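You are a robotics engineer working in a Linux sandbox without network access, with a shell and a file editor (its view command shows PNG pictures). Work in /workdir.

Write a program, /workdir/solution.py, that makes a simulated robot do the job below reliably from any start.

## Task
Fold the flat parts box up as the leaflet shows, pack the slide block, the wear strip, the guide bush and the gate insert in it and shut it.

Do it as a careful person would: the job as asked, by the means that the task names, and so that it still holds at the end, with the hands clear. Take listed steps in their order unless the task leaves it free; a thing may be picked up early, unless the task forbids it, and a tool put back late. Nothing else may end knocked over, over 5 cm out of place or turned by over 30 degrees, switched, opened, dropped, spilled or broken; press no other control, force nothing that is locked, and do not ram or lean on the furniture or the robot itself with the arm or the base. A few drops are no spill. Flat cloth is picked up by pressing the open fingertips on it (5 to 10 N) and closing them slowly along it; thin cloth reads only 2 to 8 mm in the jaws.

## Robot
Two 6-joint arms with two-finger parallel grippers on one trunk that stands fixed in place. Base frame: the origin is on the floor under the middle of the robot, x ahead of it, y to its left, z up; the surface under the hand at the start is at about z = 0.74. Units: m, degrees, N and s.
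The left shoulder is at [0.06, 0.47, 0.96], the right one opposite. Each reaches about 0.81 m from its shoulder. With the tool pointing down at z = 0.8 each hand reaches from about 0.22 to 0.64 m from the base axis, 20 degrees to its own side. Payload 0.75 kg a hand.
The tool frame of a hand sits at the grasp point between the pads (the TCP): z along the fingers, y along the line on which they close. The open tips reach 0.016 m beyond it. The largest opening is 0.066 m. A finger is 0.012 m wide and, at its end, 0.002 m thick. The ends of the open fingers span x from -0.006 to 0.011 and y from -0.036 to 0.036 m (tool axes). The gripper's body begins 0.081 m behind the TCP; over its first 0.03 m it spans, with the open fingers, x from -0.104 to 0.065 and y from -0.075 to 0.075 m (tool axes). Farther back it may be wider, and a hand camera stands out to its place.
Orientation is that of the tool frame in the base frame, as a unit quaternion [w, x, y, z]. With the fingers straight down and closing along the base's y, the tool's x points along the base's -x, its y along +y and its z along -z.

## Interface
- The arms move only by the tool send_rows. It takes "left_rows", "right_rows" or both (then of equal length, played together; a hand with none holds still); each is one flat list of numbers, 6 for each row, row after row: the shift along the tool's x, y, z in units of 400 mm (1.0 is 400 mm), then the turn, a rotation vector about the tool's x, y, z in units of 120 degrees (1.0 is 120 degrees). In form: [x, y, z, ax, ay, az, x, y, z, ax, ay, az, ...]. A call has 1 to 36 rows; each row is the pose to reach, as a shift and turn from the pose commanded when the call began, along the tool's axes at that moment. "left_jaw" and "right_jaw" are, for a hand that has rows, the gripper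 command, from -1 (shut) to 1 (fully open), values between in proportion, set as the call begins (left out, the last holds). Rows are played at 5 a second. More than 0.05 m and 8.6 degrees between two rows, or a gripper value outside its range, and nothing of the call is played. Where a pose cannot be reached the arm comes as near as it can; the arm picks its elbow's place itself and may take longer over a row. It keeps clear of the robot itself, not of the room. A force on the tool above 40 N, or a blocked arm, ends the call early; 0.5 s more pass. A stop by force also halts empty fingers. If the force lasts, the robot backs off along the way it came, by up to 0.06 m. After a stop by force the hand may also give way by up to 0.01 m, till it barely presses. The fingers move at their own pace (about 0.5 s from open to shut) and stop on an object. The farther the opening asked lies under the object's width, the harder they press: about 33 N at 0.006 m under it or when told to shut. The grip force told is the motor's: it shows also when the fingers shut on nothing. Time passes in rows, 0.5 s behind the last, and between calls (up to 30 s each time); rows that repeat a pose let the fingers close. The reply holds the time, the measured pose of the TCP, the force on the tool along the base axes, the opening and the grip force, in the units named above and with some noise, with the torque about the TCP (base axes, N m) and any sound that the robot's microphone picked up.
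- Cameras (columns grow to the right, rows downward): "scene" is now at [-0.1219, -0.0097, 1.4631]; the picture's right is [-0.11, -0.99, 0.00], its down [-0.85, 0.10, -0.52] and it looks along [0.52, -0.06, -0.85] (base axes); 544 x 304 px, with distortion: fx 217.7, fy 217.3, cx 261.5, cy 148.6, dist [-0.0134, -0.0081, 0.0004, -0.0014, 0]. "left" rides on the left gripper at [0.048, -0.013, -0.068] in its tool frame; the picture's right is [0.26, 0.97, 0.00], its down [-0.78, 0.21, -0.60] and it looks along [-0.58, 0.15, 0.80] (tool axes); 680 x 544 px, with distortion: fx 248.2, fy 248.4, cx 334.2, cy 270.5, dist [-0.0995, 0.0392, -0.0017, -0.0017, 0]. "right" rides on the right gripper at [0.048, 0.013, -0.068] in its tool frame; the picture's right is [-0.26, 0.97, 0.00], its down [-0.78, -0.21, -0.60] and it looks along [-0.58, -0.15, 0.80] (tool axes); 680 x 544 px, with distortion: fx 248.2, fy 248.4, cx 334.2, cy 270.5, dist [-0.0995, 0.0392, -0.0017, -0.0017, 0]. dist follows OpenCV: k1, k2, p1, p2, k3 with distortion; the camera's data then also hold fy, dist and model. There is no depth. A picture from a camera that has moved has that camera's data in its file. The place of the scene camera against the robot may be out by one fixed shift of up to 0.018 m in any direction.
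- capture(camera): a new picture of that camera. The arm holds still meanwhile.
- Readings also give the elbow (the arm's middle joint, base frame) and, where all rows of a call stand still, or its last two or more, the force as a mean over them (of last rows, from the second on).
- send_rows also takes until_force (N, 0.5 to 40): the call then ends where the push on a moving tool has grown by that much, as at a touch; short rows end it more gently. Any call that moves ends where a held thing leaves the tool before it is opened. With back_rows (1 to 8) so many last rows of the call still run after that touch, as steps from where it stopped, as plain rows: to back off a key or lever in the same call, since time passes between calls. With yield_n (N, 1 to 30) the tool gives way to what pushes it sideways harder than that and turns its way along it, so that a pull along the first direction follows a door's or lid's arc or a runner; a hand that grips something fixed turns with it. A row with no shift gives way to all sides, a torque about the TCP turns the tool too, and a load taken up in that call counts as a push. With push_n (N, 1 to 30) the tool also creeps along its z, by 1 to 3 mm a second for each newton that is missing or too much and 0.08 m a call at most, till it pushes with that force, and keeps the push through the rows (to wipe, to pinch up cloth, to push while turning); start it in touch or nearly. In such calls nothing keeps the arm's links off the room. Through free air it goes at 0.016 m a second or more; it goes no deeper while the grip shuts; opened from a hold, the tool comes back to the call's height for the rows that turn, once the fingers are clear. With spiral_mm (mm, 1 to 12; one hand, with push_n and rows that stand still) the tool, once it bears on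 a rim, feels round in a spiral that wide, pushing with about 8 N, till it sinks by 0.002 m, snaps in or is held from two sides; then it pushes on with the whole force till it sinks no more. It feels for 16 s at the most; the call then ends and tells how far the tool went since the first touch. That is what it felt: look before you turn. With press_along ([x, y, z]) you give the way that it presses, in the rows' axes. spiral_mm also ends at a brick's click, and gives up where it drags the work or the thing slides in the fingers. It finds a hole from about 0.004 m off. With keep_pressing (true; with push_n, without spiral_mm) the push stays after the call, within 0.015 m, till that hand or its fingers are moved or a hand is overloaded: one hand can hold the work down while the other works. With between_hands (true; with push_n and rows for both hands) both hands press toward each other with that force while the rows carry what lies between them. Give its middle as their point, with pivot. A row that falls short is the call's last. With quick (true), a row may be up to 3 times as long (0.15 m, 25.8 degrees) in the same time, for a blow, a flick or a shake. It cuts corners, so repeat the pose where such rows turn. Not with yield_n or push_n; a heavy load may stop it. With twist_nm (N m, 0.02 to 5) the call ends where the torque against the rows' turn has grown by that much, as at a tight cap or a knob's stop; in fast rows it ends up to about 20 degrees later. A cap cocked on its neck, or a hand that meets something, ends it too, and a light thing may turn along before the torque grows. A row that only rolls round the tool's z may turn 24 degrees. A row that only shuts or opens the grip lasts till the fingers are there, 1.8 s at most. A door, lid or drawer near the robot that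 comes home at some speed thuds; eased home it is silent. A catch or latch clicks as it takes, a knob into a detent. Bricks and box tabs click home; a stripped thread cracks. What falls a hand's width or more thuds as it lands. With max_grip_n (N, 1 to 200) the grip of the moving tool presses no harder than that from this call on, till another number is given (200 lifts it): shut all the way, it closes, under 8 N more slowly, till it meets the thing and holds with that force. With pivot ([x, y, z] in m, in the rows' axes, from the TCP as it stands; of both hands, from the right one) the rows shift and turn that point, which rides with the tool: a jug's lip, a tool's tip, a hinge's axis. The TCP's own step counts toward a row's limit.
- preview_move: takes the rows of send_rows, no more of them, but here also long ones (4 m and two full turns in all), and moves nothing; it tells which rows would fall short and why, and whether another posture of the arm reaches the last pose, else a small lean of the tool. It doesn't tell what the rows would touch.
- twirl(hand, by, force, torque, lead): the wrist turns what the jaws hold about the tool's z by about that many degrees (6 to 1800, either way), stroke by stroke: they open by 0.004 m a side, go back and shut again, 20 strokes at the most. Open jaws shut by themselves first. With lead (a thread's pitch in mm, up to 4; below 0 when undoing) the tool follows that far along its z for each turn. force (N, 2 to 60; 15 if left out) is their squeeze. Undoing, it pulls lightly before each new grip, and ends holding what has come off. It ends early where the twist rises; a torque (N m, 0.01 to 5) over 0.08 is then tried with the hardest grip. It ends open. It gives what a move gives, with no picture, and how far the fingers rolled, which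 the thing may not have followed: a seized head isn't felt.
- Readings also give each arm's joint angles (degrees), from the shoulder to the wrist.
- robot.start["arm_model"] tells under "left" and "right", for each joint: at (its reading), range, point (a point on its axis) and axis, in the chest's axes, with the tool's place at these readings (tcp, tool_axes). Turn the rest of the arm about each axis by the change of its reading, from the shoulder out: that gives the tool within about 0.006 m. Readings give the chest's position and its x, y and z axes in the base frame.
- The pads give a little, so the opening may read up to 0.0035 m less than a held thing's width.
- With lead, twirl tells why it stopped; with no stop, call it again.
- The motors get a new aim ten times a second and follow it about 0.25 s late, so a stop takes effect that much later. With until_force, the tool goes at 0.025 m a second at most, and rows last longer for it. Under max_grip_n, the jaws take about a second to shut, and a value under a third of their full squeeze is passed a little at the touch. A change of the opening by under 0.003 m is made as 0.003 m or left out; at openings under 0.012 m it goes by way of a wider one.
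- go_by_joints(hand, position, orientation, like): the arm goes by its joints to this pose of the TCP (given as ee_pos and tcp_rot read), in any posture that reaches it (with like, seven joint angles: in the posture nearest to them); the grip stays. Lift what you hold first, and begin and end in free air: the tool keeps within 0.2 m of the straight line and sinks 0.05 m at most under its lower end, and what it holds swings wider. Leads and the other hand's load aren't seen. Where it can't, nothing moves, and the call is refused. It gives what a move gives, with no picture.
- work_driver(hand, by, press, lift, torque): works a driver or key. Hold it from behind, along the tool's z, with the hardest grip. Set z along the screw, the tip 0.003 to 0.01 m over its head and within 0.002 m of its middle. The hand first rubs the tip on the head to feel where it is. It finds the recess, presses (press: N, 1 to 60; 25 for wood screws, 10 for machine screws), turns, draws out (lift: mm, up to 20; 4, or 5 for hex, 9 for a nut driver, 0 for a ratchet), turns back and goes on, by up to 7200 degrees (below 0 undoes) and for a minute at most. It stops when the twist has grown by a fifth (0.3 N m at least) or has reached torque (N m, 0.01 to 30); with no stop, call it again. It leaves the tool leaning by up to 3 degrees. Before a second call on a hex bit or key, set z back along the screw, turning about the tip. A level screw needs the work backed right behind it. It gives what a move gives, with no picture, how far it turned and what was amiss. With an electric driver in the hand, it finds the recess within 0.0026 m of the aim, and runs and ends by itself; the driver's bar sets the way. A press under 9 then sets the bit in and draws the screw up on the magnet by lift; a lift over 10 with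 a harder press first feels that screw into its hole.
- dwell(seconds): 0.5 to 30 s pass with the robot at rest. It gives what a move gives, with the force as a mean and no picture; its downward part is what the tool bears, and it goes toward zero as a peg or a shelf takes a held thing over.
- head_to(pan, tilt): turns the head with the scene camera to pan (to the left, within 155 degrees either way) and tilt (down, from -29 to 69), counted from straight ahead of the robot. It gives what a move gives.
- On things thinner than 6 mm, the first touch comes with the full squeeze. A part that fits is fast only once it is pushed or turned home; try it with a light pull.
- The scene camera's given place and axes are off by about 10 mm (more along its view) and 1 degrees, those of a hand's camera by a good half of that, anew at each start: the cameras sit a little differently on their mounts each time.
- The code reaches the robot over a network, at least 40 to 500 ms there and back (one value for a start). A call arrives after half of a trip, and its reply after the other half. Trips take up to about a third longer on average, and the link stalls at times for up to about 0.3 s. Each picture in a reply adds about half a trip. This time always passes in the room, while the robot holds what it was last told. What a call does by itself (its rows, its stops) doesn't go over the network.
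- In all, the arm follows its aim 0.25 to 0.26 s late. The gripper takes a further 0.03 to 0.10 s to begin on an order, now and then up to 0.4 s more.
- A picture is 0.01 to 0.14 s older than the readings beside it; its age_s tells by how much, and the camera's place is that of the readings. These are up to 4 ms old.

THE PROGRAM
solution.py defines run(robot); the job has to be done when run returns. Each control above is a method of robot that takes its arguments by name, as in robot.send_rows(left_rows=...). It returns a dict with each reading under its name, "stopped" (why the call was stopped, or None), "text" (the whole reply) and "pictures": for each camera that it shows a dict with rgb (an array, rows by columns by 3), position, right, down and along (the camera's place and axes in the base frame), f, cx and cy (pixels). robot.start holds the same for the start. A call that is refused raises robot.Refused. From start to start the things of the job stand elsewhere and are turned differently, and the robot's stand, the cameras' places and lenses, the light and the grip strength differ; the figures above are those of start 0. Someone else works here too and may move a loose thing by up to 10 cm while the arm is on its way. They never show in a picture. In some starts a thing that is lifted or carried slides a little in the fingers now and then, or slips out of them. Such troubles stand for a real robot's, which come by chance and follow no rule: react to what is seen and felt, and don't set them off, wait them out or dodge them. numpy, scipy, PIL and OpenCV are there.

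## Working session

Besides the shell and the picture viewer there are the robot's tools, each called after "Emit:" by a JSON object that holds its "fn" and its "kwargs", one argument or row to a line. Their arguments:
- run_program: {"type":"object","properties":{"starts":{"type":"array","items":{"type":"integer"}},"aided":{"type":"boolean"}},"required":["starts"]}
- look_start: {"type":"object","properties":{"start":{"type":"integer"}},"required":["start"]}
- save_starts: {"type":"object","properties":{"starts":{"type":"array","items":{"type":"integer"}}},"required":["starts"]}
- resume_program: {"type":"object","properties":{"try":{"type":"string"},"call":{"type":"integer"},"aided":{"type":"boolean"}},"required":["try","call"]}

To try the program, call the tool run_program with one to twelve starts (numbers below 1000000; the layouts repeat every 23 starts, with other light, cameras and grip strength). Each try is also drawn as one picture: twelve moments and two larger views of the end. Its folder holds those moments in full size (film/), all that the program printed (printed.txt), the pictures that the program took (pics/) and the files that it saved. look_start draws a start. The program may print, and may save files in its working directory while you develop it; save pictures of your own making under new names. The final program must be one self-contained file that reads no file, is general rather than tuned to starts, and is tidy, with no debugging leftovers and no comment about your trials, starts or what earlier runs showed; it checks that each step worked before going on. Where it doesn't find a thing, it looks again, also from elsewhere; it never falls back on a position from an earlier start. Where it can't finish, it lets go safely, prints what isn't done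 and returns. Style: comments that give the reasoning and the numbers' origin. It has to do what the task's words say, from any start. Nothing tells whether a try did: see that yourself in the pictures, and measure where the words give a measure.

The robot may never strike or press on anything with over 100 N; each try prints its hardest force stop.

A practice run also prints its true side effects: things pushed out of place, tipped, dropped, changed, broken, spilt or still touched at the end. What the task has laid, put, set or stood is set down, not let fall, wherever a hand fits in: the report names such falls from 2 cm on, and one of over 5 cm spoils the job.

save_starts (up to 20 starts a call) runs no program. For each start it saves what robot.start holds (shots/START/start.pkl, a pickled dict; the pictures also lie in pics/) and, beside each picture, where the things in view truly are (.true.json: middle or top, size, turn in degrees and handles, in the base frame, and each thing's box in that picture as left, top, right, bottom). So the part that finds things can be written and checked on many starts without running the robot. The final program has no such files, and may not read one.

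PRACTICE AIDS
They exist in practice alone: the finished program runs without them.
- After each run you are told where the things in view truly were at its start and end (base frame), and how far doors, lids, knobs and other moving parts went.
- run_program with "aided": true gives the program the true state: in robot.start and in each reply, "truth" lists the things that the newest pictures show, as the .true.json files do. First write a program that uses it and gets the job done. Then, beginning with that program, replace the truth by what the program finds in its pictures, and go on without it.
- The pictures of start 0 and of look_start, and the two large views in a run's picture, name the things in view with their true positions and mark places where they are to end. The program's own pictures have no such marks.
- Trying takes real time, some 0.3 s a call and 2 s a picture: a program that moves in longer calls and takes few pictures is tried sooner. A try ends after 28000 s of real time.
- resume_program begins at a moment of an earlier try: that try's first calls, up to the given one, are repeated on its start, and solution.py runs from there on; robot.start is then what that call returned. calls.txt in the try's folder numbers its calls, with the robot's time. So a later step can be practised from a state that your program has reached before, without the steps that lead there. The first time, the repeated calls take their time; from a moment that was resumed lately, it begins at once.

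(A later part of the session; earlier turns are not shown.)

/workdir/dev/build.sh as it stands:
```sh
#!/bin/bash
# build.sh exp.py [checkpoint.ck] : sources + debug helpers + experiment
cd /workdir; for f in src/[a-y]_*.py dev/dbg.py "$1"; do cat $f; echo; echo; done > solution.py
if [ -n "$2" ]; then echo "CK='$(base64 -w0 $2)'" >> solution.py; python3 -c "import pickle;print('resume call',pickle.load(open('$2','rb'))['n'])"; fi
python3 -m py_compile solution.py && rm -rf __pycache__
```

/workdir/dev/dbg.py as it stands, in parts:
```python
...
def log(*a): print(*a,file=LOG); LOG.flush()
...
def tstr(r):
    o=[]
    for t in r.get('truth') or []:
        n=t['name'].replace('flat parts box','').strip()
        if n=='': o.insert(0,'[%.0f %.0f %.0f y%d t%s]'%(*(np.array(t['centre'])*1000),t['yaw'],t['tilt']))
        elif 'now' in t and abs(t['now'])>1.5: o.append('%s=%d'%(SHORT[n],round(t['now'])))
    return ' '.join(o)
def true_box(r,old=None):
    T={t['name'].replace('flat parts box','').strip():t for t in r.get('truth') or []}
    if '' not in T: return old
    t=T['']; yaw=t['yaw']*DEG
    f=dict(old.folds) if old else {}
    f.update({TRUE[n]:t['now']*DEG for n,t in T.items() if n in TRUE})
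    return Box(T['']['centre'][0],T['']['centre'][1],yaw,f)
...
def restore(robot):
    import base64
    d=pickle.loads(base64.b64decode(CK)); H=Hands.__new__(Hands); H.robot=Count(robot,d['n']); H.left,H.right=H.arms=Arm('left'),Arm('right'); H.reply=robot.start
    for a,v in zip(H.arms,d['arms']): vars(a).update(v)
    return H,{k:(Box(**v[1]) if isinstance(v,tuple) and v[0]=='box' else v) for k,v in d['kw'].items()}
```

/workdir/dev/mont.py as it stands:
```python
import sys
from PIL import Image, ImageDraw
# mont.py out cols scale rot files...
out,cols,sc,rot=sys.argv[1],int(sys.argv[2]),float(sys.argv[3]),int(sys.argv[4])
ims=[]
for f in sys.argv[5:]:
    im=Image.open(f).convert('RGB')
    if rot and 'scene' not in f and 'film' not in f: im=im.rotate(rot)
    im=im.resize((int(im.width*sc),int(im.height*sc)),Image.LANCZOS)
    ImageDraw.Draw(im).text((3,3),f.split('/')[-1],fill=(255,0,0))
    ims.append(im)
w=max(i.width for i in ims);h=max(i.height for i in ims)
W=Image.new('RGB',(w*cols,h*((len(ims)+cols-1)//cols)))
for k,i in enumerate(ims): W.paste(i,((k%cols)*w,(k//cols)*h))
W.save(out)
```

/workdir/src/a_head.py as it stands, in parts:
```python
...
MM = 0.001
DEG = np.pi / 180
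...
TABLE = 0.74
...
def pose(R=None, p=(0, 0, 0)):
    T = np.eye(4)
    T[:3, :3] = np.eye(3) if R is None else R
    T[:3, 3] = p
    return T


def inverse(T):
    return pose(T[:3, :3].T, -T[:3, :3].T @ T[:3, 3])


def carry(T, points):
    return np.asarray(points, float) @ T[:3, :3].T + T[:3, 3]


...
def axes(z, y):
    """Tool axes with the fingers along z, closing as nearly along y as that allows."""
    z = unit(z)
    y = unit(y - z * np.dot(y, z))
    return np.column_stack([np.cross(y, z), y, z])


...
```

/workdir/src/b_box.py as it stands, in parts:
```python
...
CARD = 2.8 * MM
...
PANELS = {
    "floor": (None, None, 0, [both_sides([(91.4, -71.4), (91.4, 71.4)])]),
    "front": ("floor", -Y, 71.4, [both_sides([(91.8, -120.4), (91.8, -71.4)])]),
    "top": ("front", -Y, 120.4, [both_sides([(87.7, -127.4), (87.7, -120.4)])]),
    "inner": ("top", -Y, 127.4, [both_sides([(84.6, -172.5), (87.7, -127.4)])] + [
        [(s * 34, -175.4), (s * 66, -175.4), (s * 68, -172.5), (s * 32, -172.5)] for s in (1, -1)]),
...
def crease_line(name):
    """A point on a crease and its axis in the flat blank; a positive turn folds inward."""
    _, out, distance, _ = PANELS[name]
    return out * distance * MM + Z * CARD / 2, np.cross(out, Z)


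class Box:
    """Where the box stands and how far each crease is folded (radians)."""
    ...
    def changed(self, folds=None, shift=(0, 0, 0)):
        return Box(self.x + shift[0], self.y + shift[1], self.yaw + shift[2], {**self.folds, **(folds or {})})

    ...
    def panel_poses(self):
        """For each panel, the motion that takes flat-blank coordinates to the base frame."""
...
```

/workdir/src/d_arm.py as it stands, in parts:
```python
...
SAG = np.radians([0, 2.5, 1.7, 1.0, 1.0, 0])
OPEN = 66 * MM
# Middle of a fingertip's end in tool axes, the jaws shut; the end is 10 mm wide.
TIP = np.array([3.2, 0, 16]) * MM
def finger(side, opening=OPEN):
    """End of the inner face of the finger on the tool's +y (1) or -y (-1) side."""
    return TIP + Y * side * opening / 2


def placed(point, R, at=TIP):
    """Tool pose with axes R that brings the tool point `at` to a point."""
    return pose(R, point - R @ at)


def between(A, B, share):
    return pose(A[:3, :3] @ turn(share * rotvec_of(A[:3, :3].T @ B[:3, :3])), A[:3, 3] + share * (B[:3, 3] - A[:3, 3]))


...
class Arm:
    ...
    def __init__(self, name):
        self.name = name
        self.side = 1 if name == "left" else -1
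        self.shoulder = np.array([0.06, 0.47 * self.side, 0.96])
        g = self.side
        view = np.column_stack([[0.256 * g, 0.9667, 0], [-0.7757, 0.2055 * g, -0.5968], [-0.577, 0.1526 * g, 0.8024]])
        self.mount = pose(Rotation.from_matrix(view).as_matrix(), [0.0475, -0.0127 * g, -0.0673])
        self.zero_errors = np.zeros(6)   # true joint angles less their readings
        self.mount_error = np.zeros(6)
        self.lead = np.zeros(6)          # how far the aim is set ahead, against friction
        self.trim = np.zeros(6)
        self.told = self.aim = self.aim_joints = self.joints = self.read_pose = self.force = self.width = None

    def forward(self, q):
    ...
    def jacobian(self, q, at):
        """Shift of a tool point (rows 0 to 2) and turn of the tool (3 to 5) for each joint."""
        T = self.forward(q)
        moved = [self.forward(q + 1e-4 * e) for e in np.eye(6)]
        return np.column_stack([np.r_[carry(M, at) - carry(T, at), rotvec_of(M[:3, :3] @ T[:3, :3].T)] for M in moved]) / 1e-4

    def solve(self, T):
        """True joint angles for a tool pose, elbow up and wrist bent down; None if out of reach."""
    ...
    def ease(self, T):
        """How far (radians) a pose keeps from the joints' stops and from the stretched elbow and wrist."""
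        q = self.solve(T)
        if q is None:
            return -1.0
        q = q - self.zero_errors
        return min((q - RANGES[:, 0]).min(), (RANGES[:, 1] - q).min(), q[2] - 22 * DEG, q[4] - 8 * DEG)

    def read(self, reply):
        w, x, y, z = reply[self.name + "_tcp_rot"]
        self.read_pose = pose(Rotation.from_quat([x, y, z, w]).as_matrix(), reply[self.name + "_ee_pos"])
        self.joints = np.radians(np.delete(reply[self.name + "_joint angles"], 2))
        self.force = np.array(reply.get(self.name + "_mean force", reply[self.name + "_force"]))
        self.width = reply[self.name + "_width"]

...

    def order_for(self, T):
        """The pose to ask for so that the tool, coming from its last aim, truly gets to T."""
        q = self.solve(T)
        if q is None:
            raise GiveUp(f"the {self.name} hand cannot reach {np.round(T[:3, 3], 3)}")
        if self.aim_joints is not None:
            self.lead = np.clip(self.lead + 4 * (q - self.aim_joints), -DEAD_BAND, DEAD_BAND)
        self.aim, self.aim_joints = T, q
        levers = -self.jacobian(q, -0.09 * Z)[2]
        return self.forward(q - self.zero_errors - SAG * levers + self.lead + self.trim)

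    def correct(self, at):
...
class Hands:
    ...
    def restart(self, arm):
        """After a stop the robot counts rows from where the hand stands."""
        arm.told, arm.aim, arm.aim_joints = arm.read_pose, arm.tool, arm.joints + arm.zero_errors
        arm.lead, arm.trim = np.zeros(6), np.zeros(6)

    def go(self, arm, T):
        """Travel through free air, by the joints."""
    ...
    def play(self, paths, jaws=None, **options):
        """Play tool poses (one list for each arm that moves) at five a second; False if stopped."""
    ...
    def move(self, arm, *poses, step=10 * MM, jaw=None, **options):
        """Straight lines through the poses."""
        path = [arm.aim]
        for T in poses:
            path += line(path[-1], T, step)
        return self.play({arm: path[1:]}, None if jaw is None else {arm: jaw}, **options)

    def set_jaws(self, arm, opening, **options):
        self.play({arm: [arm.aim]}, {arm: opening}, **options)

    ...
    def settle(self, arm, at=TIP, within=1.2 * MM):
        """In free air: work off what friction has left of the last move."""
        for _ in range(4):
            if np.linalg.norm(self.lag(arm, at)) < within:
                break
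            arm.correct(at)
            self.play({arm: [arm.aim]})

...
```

View /tmp/a.png

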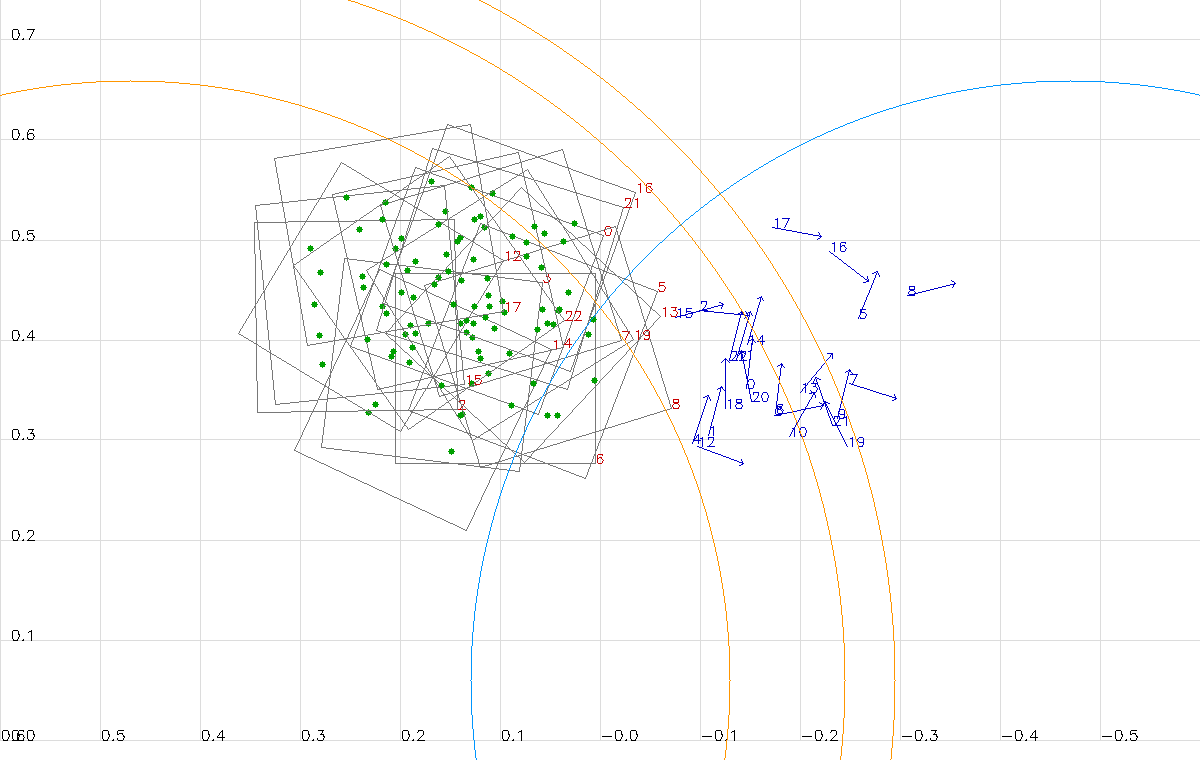

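```bash
cd /workdir; python3 - <<'E'
import re
p='src/d_arm.py'; s=open(p).read()
s=s.replace('''OPEN = 66 * MM
''','''# The servos' stiffness (N m a radian), from the readings while pressing on the table.
STIFFNESS = np.array([43, 265, 227, 10.4, 37, 10.4])
OPEN = 66 * MM
''')
s=s.replace('''def between(A, B, share):''','''class Push:
    """A tool pose in which the tool point `at` also presses with a force (N, base axes)."""

    def __init__(self, T, force=(0, 0, 0), at=TIP):
        self.T, self.force, self.at = T, np.asarray(force, float), at


def between(A, B, share):''')
s=s.replace('''    def order_for(self, T):
        """The pose to ask for so that the tool, coming from its last aim, truly gets to T."""
        q = self.solve(T)
''','''    def order_for(self, goal):
        """The pose to ask for so that the tool, coming from its last aim, truly gets to a pose or Push."""
        self.goal = goal if isinstance(goal, Push) else Push(goal)
        T = self.goal.T
        q = self.solve(T)
''')
s=s.replace('''        return self.forward(q - self.zero_errors - SAG * levers + self.lead + self.trim)
''','''        strain = self.goal.force @ self.jacobian(q, self.goal.at)[:3] / STIFFNESS
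        return self.forward(q - self.zero_errors - SAG * levers + strain + self.lead + self.trim)
''')
s=s.replace("self.told = self.aim = self.aim_joints = self.joints","self.told = self.goal = self.aim = self.aim_joints = self.joints")
s=s.replace('''        arm.lead, arm.trim = np.zeros(6), np.zeros(6)
''','''        arm.goal, arm.lead, arm.trim = Push(arm.aim), np.zeros(6), np.zeros(6)
''')
s=s.replace("self.play({arm: [arm.aim]}, {arm: opening}, **options)","self.play({arm: [arm.goal]}, {arm: opening}, **options)")
open(p,'w').write(s)
E
cat >> dev/dbg.py <<'E'
def snap(H,*cams):
    for c in cams or ('scene',): H.robot.capture(camera=c)
    return tstr(H.robot.truth)
def inbox(box,p): return carry(inverse(box.frame),p)/MM
E
cat > /tmp/exp.py <<'E'
def one_hand(H,a,box,name,L,along,d=11*MM,N=8,grip=7,top=45*DEG):
    P=box.panel_poses()[PANELS[name][0]]; point,axis=crease_line(name)
    out=P[:3,:3]@PANELS[name][1]; c=carry(P,point+axis*along); c[2]=TABLE
    A=c-out*d+Z*CARD
    def frame(phi,s):
        e=out*np.cos(phi)+Z*np.sin(phi); return axes(out*np.sin(phi)-Z*np.cos(phi),e*s)
    s=max((1,-1),key=lambda s:min(a.ease(placed(A,frame(p,s))) for p in(0,top)))
    def at(phi,w,f=N,up=0):
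        pt=finger(-s,w)-s*Y*2*MM*(phi>0)
        return Push(placed(A+Z*up-out*2*MM*(phi>0),frame(phi,s),pt),-Z*f,pt)
    p0=-np.arctan(CARD/OPEN)
    H.go(a,at(p0,OPEN,0,.05).T); H.move(a,at(p0,OPEN,0,.006).T,jaw=OPEN); H.settle(a)
    g=at(p0,OPEN,0,0); H.play({a:[g.T,Push(g.T,-Z*6),Push(g.T,-Z*6)]})
    def rep(t): log(t,'A',inbox(box,carry(a.tool,finger(-s,a.width))),'B',inbox(box,carry(a.tool,finger(s,a.width))),'w %.1f g %.1f'%(a.width/MM,H.reply[a.name+'_grasp_force']),a.force,snap(H,a.name))
    rep('down')
    w=L+d
    g=at(p0,w-1*MM,0,0)
    H.play({a:[Push(g.T,-Z*6)]*3},{a:w-4*MM},max_grip_n=grip); rep('grip')
    w=a.width
    for ph in ((2,5,8,12,16,20),(24,28,32,36)):
        H.play({a:[at(p*DEG,w) for p in ph]},{a:w-4*MM}); rep(ph[-1]); w=a.width
    phi=36*DEG
    while w>13*MM:
        w-=6*MM; phi=min(phi+3*DEG,top)
        H.play({a:[at(phi,w)]},{a:w},max_grip_n=15); rep('close')
    while w<45*MM:
        w+=8*MM; H.play({a:[at(phi,w,4)]},{a:w})
    rep('open')
    H.move(a,pose(np.eye(3),-a.aim[:3,2]*.06)@a.aim,jaw=OPEN); rep('out')
def run(robot):
    H,kw=restore(robot); box=kw['box']
    one_hand(H,H.right,box,'left side',49.3*MM,0)
E
dev/build.sh /tmp/exp.py runs/016_start0/cal.ck
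```

```text
resume call 59
```

Emit:
{"fn": "resume_program", "kwargs": {
  "try": "016_start0",
  "call": 59,
  "aided": true
}}

```text
start 0: the program ran to its end; ended at 132 s after 36 calls; force stops 0; side effects: none; picture: runs/018_start0/film.png
truly, at the start (base frame, m): flat parts box middle [0.352, -0.146, 0.741], turned -98.0 degrees; slide block middle [0.473, 0.059, 0.761], turned 160.0 degrees; flat parts box inside top [0.354, -0.146, 0.743], turned -98.0 degrees; wear strip middle [0.417, 0.172, 0.76], turned 160.0 degrees; guide bush middle [0.387, 0.091, 0.761], turned 160.0 degrees; gate insert middle [0.503, 0.14, 0.76], turned 160.0 degrees; flat parts box right side middle [0.336, -0.261, 0.741], turned to 0.0 degrees (shut 90.0, open 0.0); flat parts box back wall middle [0.448, -0.159, 0.741], turned to -0.0 degrees (shut 90.0, open 0.0); flat parts box right back ear middle [0.431, -0.274, 0.741], turned to 0.0 degrees (shut 90.0, open 0.0); flat parts box front wall middle [0.257, -0.132, 0.741], turned to -0.0 degrees (shut 90.0, open 0.0); flat parts box right front ear middle [0.239, -0.247, 0.741], turned to -0.0 degrees (shut 90.0, open 0.0); grey kit board middle [0.449, 0.123, 0.746], turned 160.0 degrees; flat parts box wall top middle [0.23, -0.128, 0.741], turned to -0.0 degrees (shut 90.0, open 0.0); flat parts box left side middle [0.369, -0.031, 0.741], turned to 0.0 degrees (shut 90.0, open 0.0); flat parts box lid middle [0.538, -0.172, 0.741], turned to 0.0 degrees (shut 90.0, open 0.0); flat parts box right lid wing middle [0.526, -0.277, 0.741], turned to 0.0 degrees (shut 90.0, open 0.0)
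truly, at the end (base frame, m): flat parts box middle [0.351, -0.156, 0.741], turned -97.0 degrees; slide block middle [0.473, 0.059, 0.761], turned 160.0 degrees; flat parts box inside top [0.353, -0.156, 0.743], turned -97.0 degrees; wear strip middle [0.417, 0.172, 0.76], turned 160.0 degrees; guide bush middle [0.387, 0.091, 0.761], turned 160.0 degrees; gate insert middle [0.503, 0.14, 0.76], turned 160.0 degrees; flat parts box left side middle [0.366, -0.041, 0.742], turned to 0.3 degrees (shut 90.0, open 0.0); flat parts box back wall middle [0.447, -0.168, 0.742], turned to 0.0 degrees (shut 90.0, open 0.0); flat parts box left back ear middle [0.461, -0.053, 0.742], turned to 0.1 degrees (shut 90.0, open 0.0); flat parts box front wall middle [0.256, -0.144, 0.742], turned to 0.1 degrees (shut 90.0, open 0.0); flat parts box left front ear middle [0.269, -0.028, 0.742], turned to 0.2 degrees (shut 90.0, open 0.0); flat parts box wall top middle [0.228, -0.14, 0.742], turned to -0.0 degrees (shut 90.0, open 0.0); flat parts box inner wall middle [0.201, -0.137, 0.742], turned to -0.0 degrees (shut 90.0, open 0.0); flat parts box right side middle [0.336, -0.271, 0.742], turned to 0.0 degrees (shut 90.0, open 0.0); flat parts box lid middle [0.537, -0.18, 0.742], turned to -0.0 degrees (shut 90.0, open 0.0); flat parts box left lid wing middle [0.553, -0.075, 0.742], turned to 0.0 degrees (shut 90.0, open 0.0)
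truly, parts that move: flat parts box right side turns from 90 (shut) to 0 (open) degrees: 0 at the start, 0 to 0 on the way, 0 at the end; flat parts box back wall turns from 90 (shut) to 0 (open) degrees: -0 at the start, -0 to -0 on the way, 0 at the end; flat parts box right back ear turns from 90 (shut) to 0 (open) degrees: 0 at the start, 0 to 0 on the way, 0 at the end; flat parts box front wall turns from 90 (shut) to 0 (open) degrees: -0 at the start, -0 to 0.1 on the way, 0.1 at the end; flat parts box right front ear turns from 90 (shut) to 0 (open) degrees: -0 at the start, -0 to -0 on the way, -0 at the end; flat parts box wall top turns from 90 (shut) to 0 (open) degrees: -0 at the start, -0 to -0 on the way, -0 at the end; flat parts box left side turns from 90 (shut) to 0 (open) degrees: 0 at the start, 0 to 0.3 on the way, 0.3 at the end; flat parts box lid turns from 90 (shut) to 0 (open) degrees: 0 at the start, 0 to 0 on the way, -0 at the end
```

```bash
cd /workdir; cat > dev/last.sh <<'E'
#!/bin/bash
d=$(ls -d /workdir/runs/* | tail -1); echo $d; cat $d/log.txt; tail -5 $d/printed.txt
E
chmod +x dev/last.sh; dev/last.sh
```

```text
/workdir/runs/018_start0
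down A [-81.4   0.9   2.4] B [-147.1    0.9   -0. ] w 65.8 g 0.1 [ 0.  -0.5  6.3] [352 -146 741 y-98 t0]
grip A [-80.2   0.1   2.6] B [-138.3   -0.1    0.3] w 58.1 g 2.3 [ 8.9 12.9 -0.8] [352 -147 741 y-98 t0]
20 A [-79.7  -0.8   3.2] B [-131.2   -1.8   21.3] w 54.6 g 0.0 [ 7.3  9.3 -0.7] [351 -149 741 y-98 t0]
36 A [-79.4  -1.2   3.8] B [-121.2   -3.1   33.1] w 51.1 g 0.1 [ 6.2  6.9 -2.2] [351 -149 741 y-98 t0]
close A [-79.   -1.6   3.9] B [-114.    -3.1   31.7] w 44.8 g 0.0 [ 5.   6.9 -0.7] [350 -150 741 y-97 t0]
close A [-78.3  -1.7   3.9] B [-108.4   -3.3   30. ] w 39.9 g 0.0 [-0.3  0.6  9.4] [351 -151 741 y-97 t0]
close A [-78.9  -1.7   3.6] B [-103.9   -2.7   27.7] w 34.7 g 0.1 [ 0.1  3.4 11.6] [350 -150 741 y-97 t0]
close A [-79.5  -2.2   3.6] B [-98.   -2.9  21.6] w 25.9 g 0.0 [ 2.9  4.3 10.4] [350 -150 741 y-97 t0]
close A [-80.2  -2.3   3.8] B [-94.   -2.8  17.2] w 19.2 g 0.0 [ 1.4  4.1 11.3] [350 -150 741 y-97 t0]
close A [-80.6  -2.6   3.9] B [-90.6  -3.   13.6] w 14.0 g 0.1 [2.3 5.1 8.6] [350 -150 741 y-97 t0]
close A [-80.1  -3.3   3.5] B [-85.9  -3.5   9.1] w 8.0 g 0.1 [-0.2  4.4 12.2] [350 -150 741 y-97 t0]
open A [-78.7  -1.    4.2] B [-113.4   -2.    38.2] w 48.6 g 0.1 [-2.2 -1.3 -1.1] [351 -152 741 y-98 t0]
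out A [-33.    0.3  42.2] B [-79.2   0.2  88.6] w 65.5 g 0.1 [ 5.8  6.  -7.3] [351 -156 741 y-97 t0]
```

```bash
cd /workdir; ls runs/018_start0/pics | grep png | tr '\n' ' '; python3 dev/mont.py /tmp/a.png 3 0.65 0 $(ls runs/018_start0/pics/*_right.png | sed -n 2,4p)
```

```text
086_right.png 088_right.png 091_right.png 093_right.png 095_right.png 097_right.png 100_right.png 102_right.png 104_right.png 106_right.png 109_right.png 116_right.png 118_right.png 
```

View /tmp/a.png

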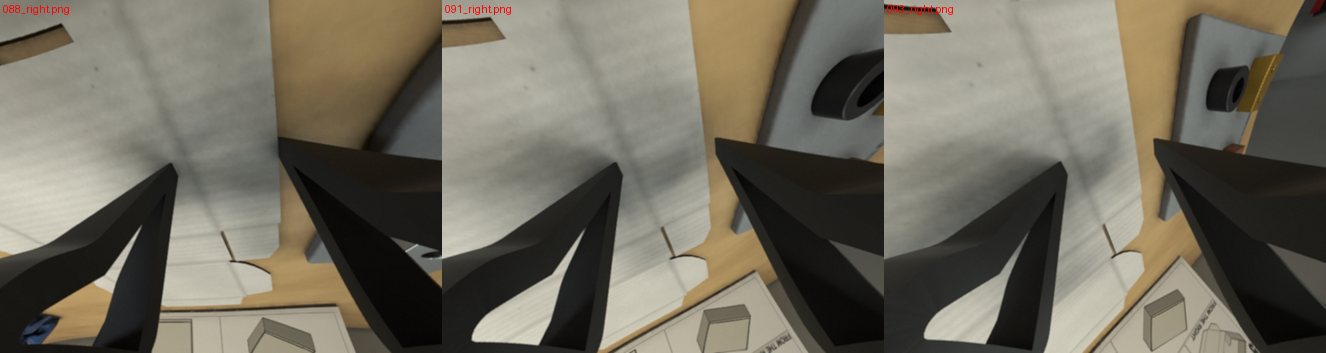

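```bash
cd /workdir; cat > /tmp/exp.py <<'E'
def one_hand(H,a,box,name,L,along,d=12*MM,N=14,grip=8,top=45*DEG,fin=True):
    P=box.panel_poses()[PANELS[name][0]]; point,axis=crease_line(name)
    out=P[:3,:3]@PANELS[name][1]; c=carry(P,point+axis*along); c[2]=TABLE
    A=c-out*d+Z*CARD
    def frame(phi,s):
        e=out*np.cos(phi)+Z*np.sin(phi); return axes(out*np.sin(phi)-Z*np.cos(phi),e*s)
    s=max((1,-1),key=lambda s:min(a.ease(placed(A,frame(p,s))) for p in(0,top)))
    def at(phi,w,f=N,up=0):
        pt=finger(-s,w)-s*Y*2*MM*(phi>0)
        return Push(placed(A+Z*up-out*2*MM*(phi>0),frame(phi,s),pt),-Z*f,pt)
    p0=-np.arctan(CARD/OPEN)-.01
    H.go(a,at(p0,OPEN,0,.05).T); H.move(a,at(p0,OPEN,0,.006).T,jaw=OPEN); H.settle(a)
    H.play({a:[at(p0,OPEN,0),at(p0,OPEN,N/2),at(p0,OPEN)]})
    def rep(t): log(t,'A',inbox(box,carry(a.tool,finger(-s,a.width))),'B',inbox(box,carry(a.tool,finger(s,a.width))),'w %.1f g %.1f'%(a.width/MM,H.reply[a.name+'_grasp_force']),a.force,snap(H,a.name))
    rep('down')
    w=L+d
    H.play({a:[at(p0,w)]*3},{a:w-7*MM},max_grip_n=grip); rep('grip')
    w=a.width
    for ph in ((0,3),(6,9),(12,16,20),(24,28,32,36)):
        H.play({a:[at(p*DEG,w) for p in ph]},{a:w-4*MM}); rep(ph[-1]); w=a.width
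    phi=36*DEG
    while w>13*MM and fin:
        w-=6*MM; phi=min(phi+3*DEG,top)
        H.play({a:[at(phi,w)]},{a:w},max_grip_n=15); rep('close')
    while w<45*MM:
        w+=8*MM; H.play({a:[at(phi,w,4)]},{a:w})
    rep('open')
    H.move(a,pose(np.eye(3),-a.aim[:3,2]*.06)@a.aim,jaw=OPEN); rep('out')
def run(robot):
    H,kw=restore(robot); box=kw['box']
    one_hand(H,H.right,box,'left side',49.3*MM,0)
E
dev/build.sh /tmp/exp.py runs/016_start0/cal.ck
```

```text
resume call 59
```

Emit:
{"fn": "resume_program", "kwargs": {
  "try": "016_start0",
  "call": 59,
  "aided": true
}}

```text
start 0: the program ran to its end; ended at 133 s after 38 calls; force stops 0; side effects: none; picture: runs/019_start0/film.png
truly, at the start (base frame, m): flat parts box middle [0.352, -0.146, 0.741], turned -98.0 degrees; slide block middle [0.473, 0.059, 0.761], turned 160.0 degrees; flat parts box inside top [0.354, -0.146, 0.743], turned -98.0 degrees; wear strip middle [0.417, 0.172, 0.76], turned 160.0 degrees; guide bush middle [0.387, 0.091, 0.761], turned 160.0 degrees; gate insert middle [0.503, 0.14, 0.76], turned 160.0 degrees; flat parts box right side middle [0.336, -0.261, 0.741], turned to 0.0 degrees (shut 90.0, open 0.0); flat parts box back wall middle [0.448, -0.159, 0.741], turned to -0.0 degrees (shut 90.0, open 0.0); flat parts box right back ear middle [0.431, -0.274, 0.741], turned to 0.0 degrees (shut 90.0, open 0.0); flat parts box front wall middle [0.257, -0.132, 0.741], turned to -0.0 degrees (shut 90.0, open 0.0); flat parts box right front ear middle [0.239, -0.247, 0.741], turned to -0.0 degrees (shut 90.0, open 0.0); grey kit board middle [0.449, 0.123, 0.746], turned 160.0 degrees; flat parts box wall top middle [0.23, -0.128,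 0.741], turned to -0.0 degrees (shut 90.0, open 0.0); flat parts box left side middle [0.369, -0.031, 0.741], turned to 0.0 degrees (shut 90.0, open 0.0); flat parts box lid middle [0.538, -0.172, 0.741], turned to 0.0 degrees (shut 90.0, open 0.0); flat parts box right lid wing middle [0.526, -0.277, 0.741], turned to 0.0 degrees (shut 90.0, open 0.0)
truly, at the end (base frame, m): flat parts box middle [0.351, -0.152, 0.741], turned -98.0 degrees; slide block middle [0.473, 0.059, 0.761], turned 160.0 degrees; flat parts box inside top [0.353, -0.153, 0.743], turned -98.0 degrees; wear strip middle [0.417, 0.172, 0.76], turned 160.0 degrees; guide bush middle [0.387, 0.091, 0.761], turned 160.0 degrees; gate insert middle [0.503, 0.14, 0.76], turned 160.0 degrees; flat parts box left side middle [0.367, -0.037, 0.742], turned to 0.4 degrees (shut 90.0, open 0.0); flat parts box back wall middle [0.447, -0.165, 0.741], turned to 0.0 degrees (shut 90.0, open 0.0); flat parts box left back ear middle [0.462, -0.05, 0.742], turned to 0.3 degrees (shut 90.0, open 0.0); flat parts box front wall middle [0.256, -0.14, 0.742], turned to 0.0 degrees (shut 90.0, open 0.0); flat parts box left front ear middle [0.27, -0.025, 0.742], turned to 0.0 degrees (shut 90.0, open 0.0); flat parts box wall top middle [0.228, -0.136, 0.742], turned to -0.0 degrees (shut 90.0, open 0.0); flat parts box inner wall middle [0.201, -0.132, 0.742], turned to -0.0 degrees (shut 90.0, open 0.0); flat parts box right side middle [0.336, -0.267, 0.742], turned to 0.0 degrees (shut 90.0, open 0.0); flat parts box lid middle [0.537, -0.177, 0.742], turned to 0.0 degrees (shut 90.0, open 0.0); flat parts box right back ear middle [0.431, -0.28, 0.742], turned to 0.2 degrees (shut 90.0, open 0.0)
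truly, parts that move: flat parts box right side turns from 90 (shut) to 0 (open) degrees: 0 at the start, 0 to 0 on the way, 0 at the end; flat parts box back wall turns from 90 (shut) to 0 (open) degrees: -0 at the start, -0 to 0.1 on the way, 0 at the end; flat parts box right back ear turns from 90 (shut) to 0 (open) degrees: 0 at the start, 0 to 0.2 on the way, 0.2 at the end; flat parts box front wall turns from 90 (shut) to 0 (open) degrees: -0 at the start, -0 to -0 on the way, 0 at the end; flat parts box right front ear turns from 90 (shut) to 0 (open) degrees: -0 at the start, -0 to -0 on the way, -0 at the end; flat parts box wall top turns from 90 (shut) to 0 (open) degrees: -0 at the start, -0 to -0 on the way, -0 at the end; flat parts box left side turns from 90 (shut) to 0 (open) degrees: 0 at the start, 0 to 13.8 on the way, 0.4 at the end; flat parts box lid turns from 90 (shut) to 0 (open) degrees: 0 at the start, -0.1 to 0 on the way, 0 at the end
```

```bash
cd /workdir; dev/last.sh
```

```text
/workdir/runs/019_start0
down A [-81.2  -0.4   2. ] B [-146.6   -0.3   -0.8] w 65.5 g 0.0 [ 0.6  1.3 19.9] [352 -146 741 y-98 t0]
grip A [-82.1  -0.4   2.3] B [-140.5   -0.2    0. ] w 58.4 g 8.9 [ 7.6 10.   7.7] [353 -145 741 y-98 t0]
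3 A [-81.   -0.9   2.7] B [-139.    -0.9    6.3] w 58.1 g 8.0 [ 9.8 11.9  6. ] [352 -146 741 y-98 t0] LS=8
9 A [-80.1  -1.8   2.8] B [-136.8   -1.8   11.6] w 57.4 g 5.9 [ 8.3 11.6  4.9] [352 -147 741 y-98 t0] LS=14
20 A [-79.4  -1.9   2.7] B [-129.7   -3.2   20.3] w 53.2 g 0.0 [6.2 8.4 5.8] [352 -148 741 y-98 t0]
36 A [-78.9  -2.2   3.9] B [-118.    -4.9   30.8] w 47.6 g 0.1 [5.4 7.2 3.5] [351 -148 741 y-98 t0]
close A [-79.   -2.5   3.6] B [-112.4   -5.1   29.5] w 42.3 g 0.0 [4.1 7.8 6.4] [351 -148 741 y-98 t0]
close A [-78.7  -2.5   3.7] B [-106.1   -4.4   27.5] w 36.4 g 0.0 [ 1.4  4.2 17.4] [351 -149 741 y-97 t0]
close A [-79.   -2.6   3.5] B [-100.7   -4.3   24.2] w 30.1 g 0.0 [ 2.7  7.3 16.2] [351 -148 741 y-97 t0]
close A [-79.1  -2.9   3.6] B [-96.3  -4.2  20. ] w 23.8 g 0.1 [ 1.5  5.4 17.2] [351 -148 741 y-97 t0]
close A [-79.5  -3.3   3.4] B [-91.8  -4.1  15.3] w 17.1 g 0.1 [ 1.9  6.3 18.7] [350 -148 741 y-97 t0]
close A [-79.4  -3.5   3.5] B [-87.3  -4.   11.1] w 10.9 g 0.0 [ 2.3  7.6 18. ] [350 -147 741 y-97 t0]
open A [-77.7  -0.7   4.3] B [-114.7   -1.8   40.5] w 51.8 g 0.1 [-2.5 -1.6 -1. ] [352 -149 741 y-98 t0]
out A [-32.1   0.5  43. ] B [-78.5   0.4  89.6] w 65.8 g 0.1 [ 5.   6.3 -6.6] [351 -152 741 y-98 t0]
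```

```bash
cd /workdir; cat > /tmp/exp.py <<'E'
def one_hand(H,a,box,name,L,along,d=12*MM,N=14,NB=4,grip=8,top=45*DEG,fin=True,steps=(0,4,9,15,22,29,36),extra=9):
    P=box.panel_poses()[PANELS[name][0]]; point,axis=crease_line(name)
    out=P[:3,:3]@PANELS[name][1]; c=carry(P,point+axis*along); c[2]=TABLE
    A=c-out*d+Z*CARD
    def frame(phi,s):
        e=out*np.cos(phi)+Z*np.sin(phi); return axes(out*np.sin(phi)-Z*np.cos(phi),e*s)
    s=max((1,-1),key=lambda s:min(a.ease(placed(A,frame(p,s))) for p in(0,top)))
    def at(phi,w,f=N,up=0,fb=0):
        pt=finger(-s,w)-s*Y*2*MM*(phi>0)
        return Push(placed(A+Z*up-out*2*MM*(phi>0),frame(phi,s),pt),-Z*(f+fb),(pt*f+finger(s,w)*fb)/(f+fb+1e-9))
    p0=-np.arctan(CARD/OPEN)
    H.go(a,at(p0,OPEN,0,.05).T); H.move(a,at(p0,OPEN,0,.006).T,jaw=OPEN); H.settle(a)
    H.play({a:[at(p0,OPEN,0),at(p0,OPEN,N/2,0,NB/2),at(p0,OPEN,N,0,NB)]})
    def rep(t): log(t,'A',inbox(box,carry(a.tool,finger(-s,a.width))),'B',inbox(box,carry(a.tool,finger(s,a.width))),'w %.1f g %.1f'%(a.width/MM,H.reply[a.name+'_grasp_force']),a.force,snap(H,a.name))
    w=L+d
    H.play({a:[at(p0,w,N,0,NB)]*2},{a:w-extra*MM},max_grip_n=grip); rep('grip')
    w=a.width
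    H.play({a:[at(p*DEG,w) for p in steps]}); rep('lift'); w=a.width
    phi=steps[-1]*DEG
    while w>13*MM and fin:
        w-=6*MM; phi=min(phi+3*DEG,top)
        H.play({a:[at(phi,w)]},{a:w},max_grip_n=15); rep('close')
    while w<45*MM:
        w+=8*MM; H.play({a:[at(phi,w,4)]},{a:w})
    H.move(a,pose(np.eye(3),-a.aim[:3,2]*.06)@a.aim,jaw=OPEN); rep('out')
def refit(H,box,t0):
    t=true_box(H.robot.truth); return box.changed(shift=(t.x-t0.x,t.y-t0.y,t.yaw-t0.yaw)) if t else box
def run(robot):
    H,kw=restore(robot); box=kw['box']; t0=Box(.352,-.146,-98*DEG)
    one_hand(H,H.right,box,'left side',49.3*MM,0)
    one_hand(H,H.right,refit(H,box,t0),'right side',49.3*MM,0,grip=14,N=18,fin=False,steps=(0,4,9,15,22,29))
    one_hand(H,H.right,refit(H,box,t0),'right wing',40.8*MM,-.2,d=20*MM,grip=5,N=12,fin=False,steps=(0,4,9,15,22,29))
E
dev/build.sh /tmp/exp.py runs/016_start0/cal.ck
```

```text
resume call 59
```

Emit:
{"fn": "resume_program", "kwargs": {
  "try": "016_start0",
  "call": 59,
  "aided": true
}}

```text
start 0: the program ran to its end; ended at 150 s after 48 calls; force stops 0; side effects: none; picture: runs/020_start0/film.png
truly, at the start (base frame, m): flat parts box middle [0.352, -0.146, 0.741], turned -98.0 degrees; slide block middle [0.473, 0.059, 0.761], turned 160.0 degrees; flat parts box inside top [0.354, -0.146, 0.743], turned -98.0 degrees; wear strip middle [0.417, 0.172, 0.76], turned 160.0 degrees; guide bush middle [0.387, 0.091, 0.761], turned 160.0 degrees; gate insert middle [0.503, 0.14, 0.76], turned 160.0 degrees; flat parts box right side middle [0.336, -0.261, 0.741], turned to 0.0 degrees (shut 90.0, open 0.0); flat parts box back wall middle [0.448, -0.159, 0.741], turned to -0.0 degrees (shut 90.0, open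 0.0); flat parts box right back ear middle [0.431, -0.274, 0.741], turned to 0.0 degrees (shut 90.0, open 0.0); flat parts box front wall middle [0.257, -0.132, 0.741], turned to -0.0 degrees (shut 90.0, open 0.0); flat parts box right front ear middle [0.239, -0.247, 0.741], turned to -0.0 degrees (shut 90.0, open 0.0); grey kit board middle [0.449, 0.123, 0.746], turned 160.0 degrees; flat parts box wall top middle [0.23, -0.128, 0.741], turned to -0.0 degrees (shut 90.0, open 0.0); flat parts box left side middle [0.369, -0.031, 0.741], turned to 0.0 degrees (shut 90.0, open 0.0); flat parts box lid middle [0.538, -0.172, 0.741], turned to 0.0 degrees (shut 90.0, open 0.0); flat parts box right lid wing middle [0.526, -0.277, 0.741], turned to 0.0 degrees (shut 90.0, open 0.0)
truly, at the end (base frame, m): flat parts box middle [0.353, -0.147, 0.742], turned -98.0 degrees; slide block middle [0.473, 0.059, 0.761], turned 160.0 degrees; flat parts box inside top [0.354, -0.148, 0.743], turned -98.0 degrees; wear strip middle [0.417, 0.172, 0.76], turned 160.0 degrees; guide bush middle [0.387, 0.091, 0.761], turned 160.0 degrees; gate insert middle [0.503, 0.14, 0.76], turned 160.0 degrees; flat parts box right lid wing middle [0.526, -0.279, 0.742], turned to 0.7 degrees (shut 90.0, open 0.0); flat parts box lid middle [0.538, -0.174, 0.741], turned to 0.4 degrees (shut 90.0, open 0.0); flat parts box lid flap middle [0.624, -0.186, 0.742], turned to 0.2 degrees (shut 90.0, open 0.0); flat parts box right back ear middle [0.431, -0.275, 0.748], turned to 0.2 degrees (shut 90.0, open 0.0); flat parts box back wall middle [0.448, -0.161, 0.742], turned to -0.5 degrees (shut 90.0, open 0.0); flat parts box left lid wing middle [0.556, -0.07, 0.742], turned to 0.2 degrees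 (shut 90.0, open 0.0); flat parts box left back ear middle [0.464, -0.046, 0.744], turned to 0.1 degrees (shut 90.0, open 0.0); flat parts box right side middle [0.336, -0.262, 0.747], turned to 13.1 degrees (shut 90.0, open 0.0); box leaflet middle [0.779, -0.185, 0.873], turned -99.0 degrees; flat parts box left side middle [0.369, -0.032, 0.744], turned to 4.7 degrees (shut 90.0, open 0.0)
truly, parts that move: flat parts box right side turns from 90 (shut) to 0 (open) degrees: 0 at the start, 0 to 36.6 on the way, 13.1 at the end; flat parts box back wall turns from 90 (shut) to 0 (open) degrees: -0 at the start, -0.5 to 0.1 on the way, -0.5 at the end; flat parts box right back ear turns from 90 (shut) to 0 (open) degrees: 0 at the start, 0 to 0.2 on the way, 0.2 at the end; flat parts box front wall turns from 90 (shut) to 0 (open) degrees: -0 at the start, -0 to 0.2 on the way, 0.2 at the end; flat parts box right front ear turns from 90 (shut) to 0 (open) degrees: -0 at the start, -0 to -0 on the way, 0 at the end; flat parts box wall top turns from 90 (shut) to 0 (open) degrees: -0 at the start, -0 to -0 on the way, -0 at the end; flat parts box left side turns from 90 (shut) to 0 (open) degrees: 0 at the start, 0 to 4.7 on the way, 4.7 at the end; flat parts box lid turns from 90 (shut) to 0 (open) degrees: 0 at the start, -0.1 to 0.4 on the way, 0.4 at the end
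```

```bash
cd /workdir; dev/last.sh
```

```text
/workdir/runs/020_start0
grip A [-78.9  -0.5   2.2] B [-140.1   -0.3   -0.1] w 61.2 g 9.5 [ 4.2  5.9 17.5] [353 -145 741 y-98 t0]
lift A [-78.5  -0.1   3.6] B [-122.8   -2.5   34.3] w 53.9 g 0.0 [3.9 3.4 8.5] [353 -145 741 y-98 t0] LS=4
close A [-78.5  -0.7   3.8] B [-116.5   -3.3   33.5] w 48.3 g 0.0 [5.4 8.8 7.6] [352 -145 741 y-98 t0] LS=4
close A [-78.4  -0.6   3.6] B [-108.7   -2.6   29.5] w 39.9 g 0.2 [ 1.1  4.3 16.5] [352 -145 741 y-98 t0] LS=4
close A [-78.6  -0.9   3.6] B [-102.9   -2.8   26.6] w 33.6 g 0.1 [ 1.9  5.8 18. ] [352 -145 741 y-98 t0] LS=4
close A [-78.9  -1.2   3.4] B [-98.5  -2.4  21.9] w 26.9 g 0.1 [ 0.8  4.  20.1] [352 -145 741 y-98 t0] LS=4
close A [-79.   -1.3   3.6] B [-94.4  -2.2  18.3] w 21.3 g 0.0 [ 1.   6.2 19.6] [351 -145 741 y-98 t0] LS=4
close A [-78.9  -1.4   3.6] B [-90.3  -2.1  14.4] w 15.7 g 0.1 [ 2.4  6.1 19.2] [351 -145 741 y-98 t0] LS=4
close A [-78.7  -1.9   3.3] B [-85.3  -2.3   9.6] w 9.1 g 0.0 [-2.   4.7 20. ] [351 -145 741 y-98 t0] LS=4
out A [-30.1   0.2  39.5] B [-76.8   0.5  85.9] w 65.8 g 0.0 [ 5.1  4.7 -7.4] [351 -152 741 y-97 t0] LS=5
grip A [81.7 -0.3  2.3] B [142.2   0.    0.6] w 60.5 g 12.8 [-4.3 -2.2 25.1] [350 -153 741 y-97 t0] LS=5
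lift A [81.7 -0.2  3.2] B [132.3  -0.1  29.5] w 57.0 g 10.4 [ -2.5 -10.4  25.4] [350 -153 741 y-97 t0] RS=36 LS=5
out A [48.2 -0.5 54.9] B [106.   -0.6  86.8] w 66.1 g 0.0 [ 1.  -0.1 -6.4] [352 -149 741 y-98 t0] RS=13 LS=5
grip A [ 68.8 199.3   2.3] B [128.6 199.8   0.8] w 59.8 g 3.5 [-8.3 -3.6 20.8] [352 -150 742 y-98 t0] RS=13 LS=5
lift A [ 68.7 198.6   3.1] B [114.3 197.8  25.5] w 50.8 g 0.0 [-6.3 -5.3 15.7] [351 -150 742 y-98 t0] RS=13 LS=5
out A [ 35.7 198.4  55. ] B [ 93.3 198.4  86.8] w 65.8 g 0.0 [-16.1 -11.    2.1] [353 -147 742 y-98 t0] RS=13 LS=5
```

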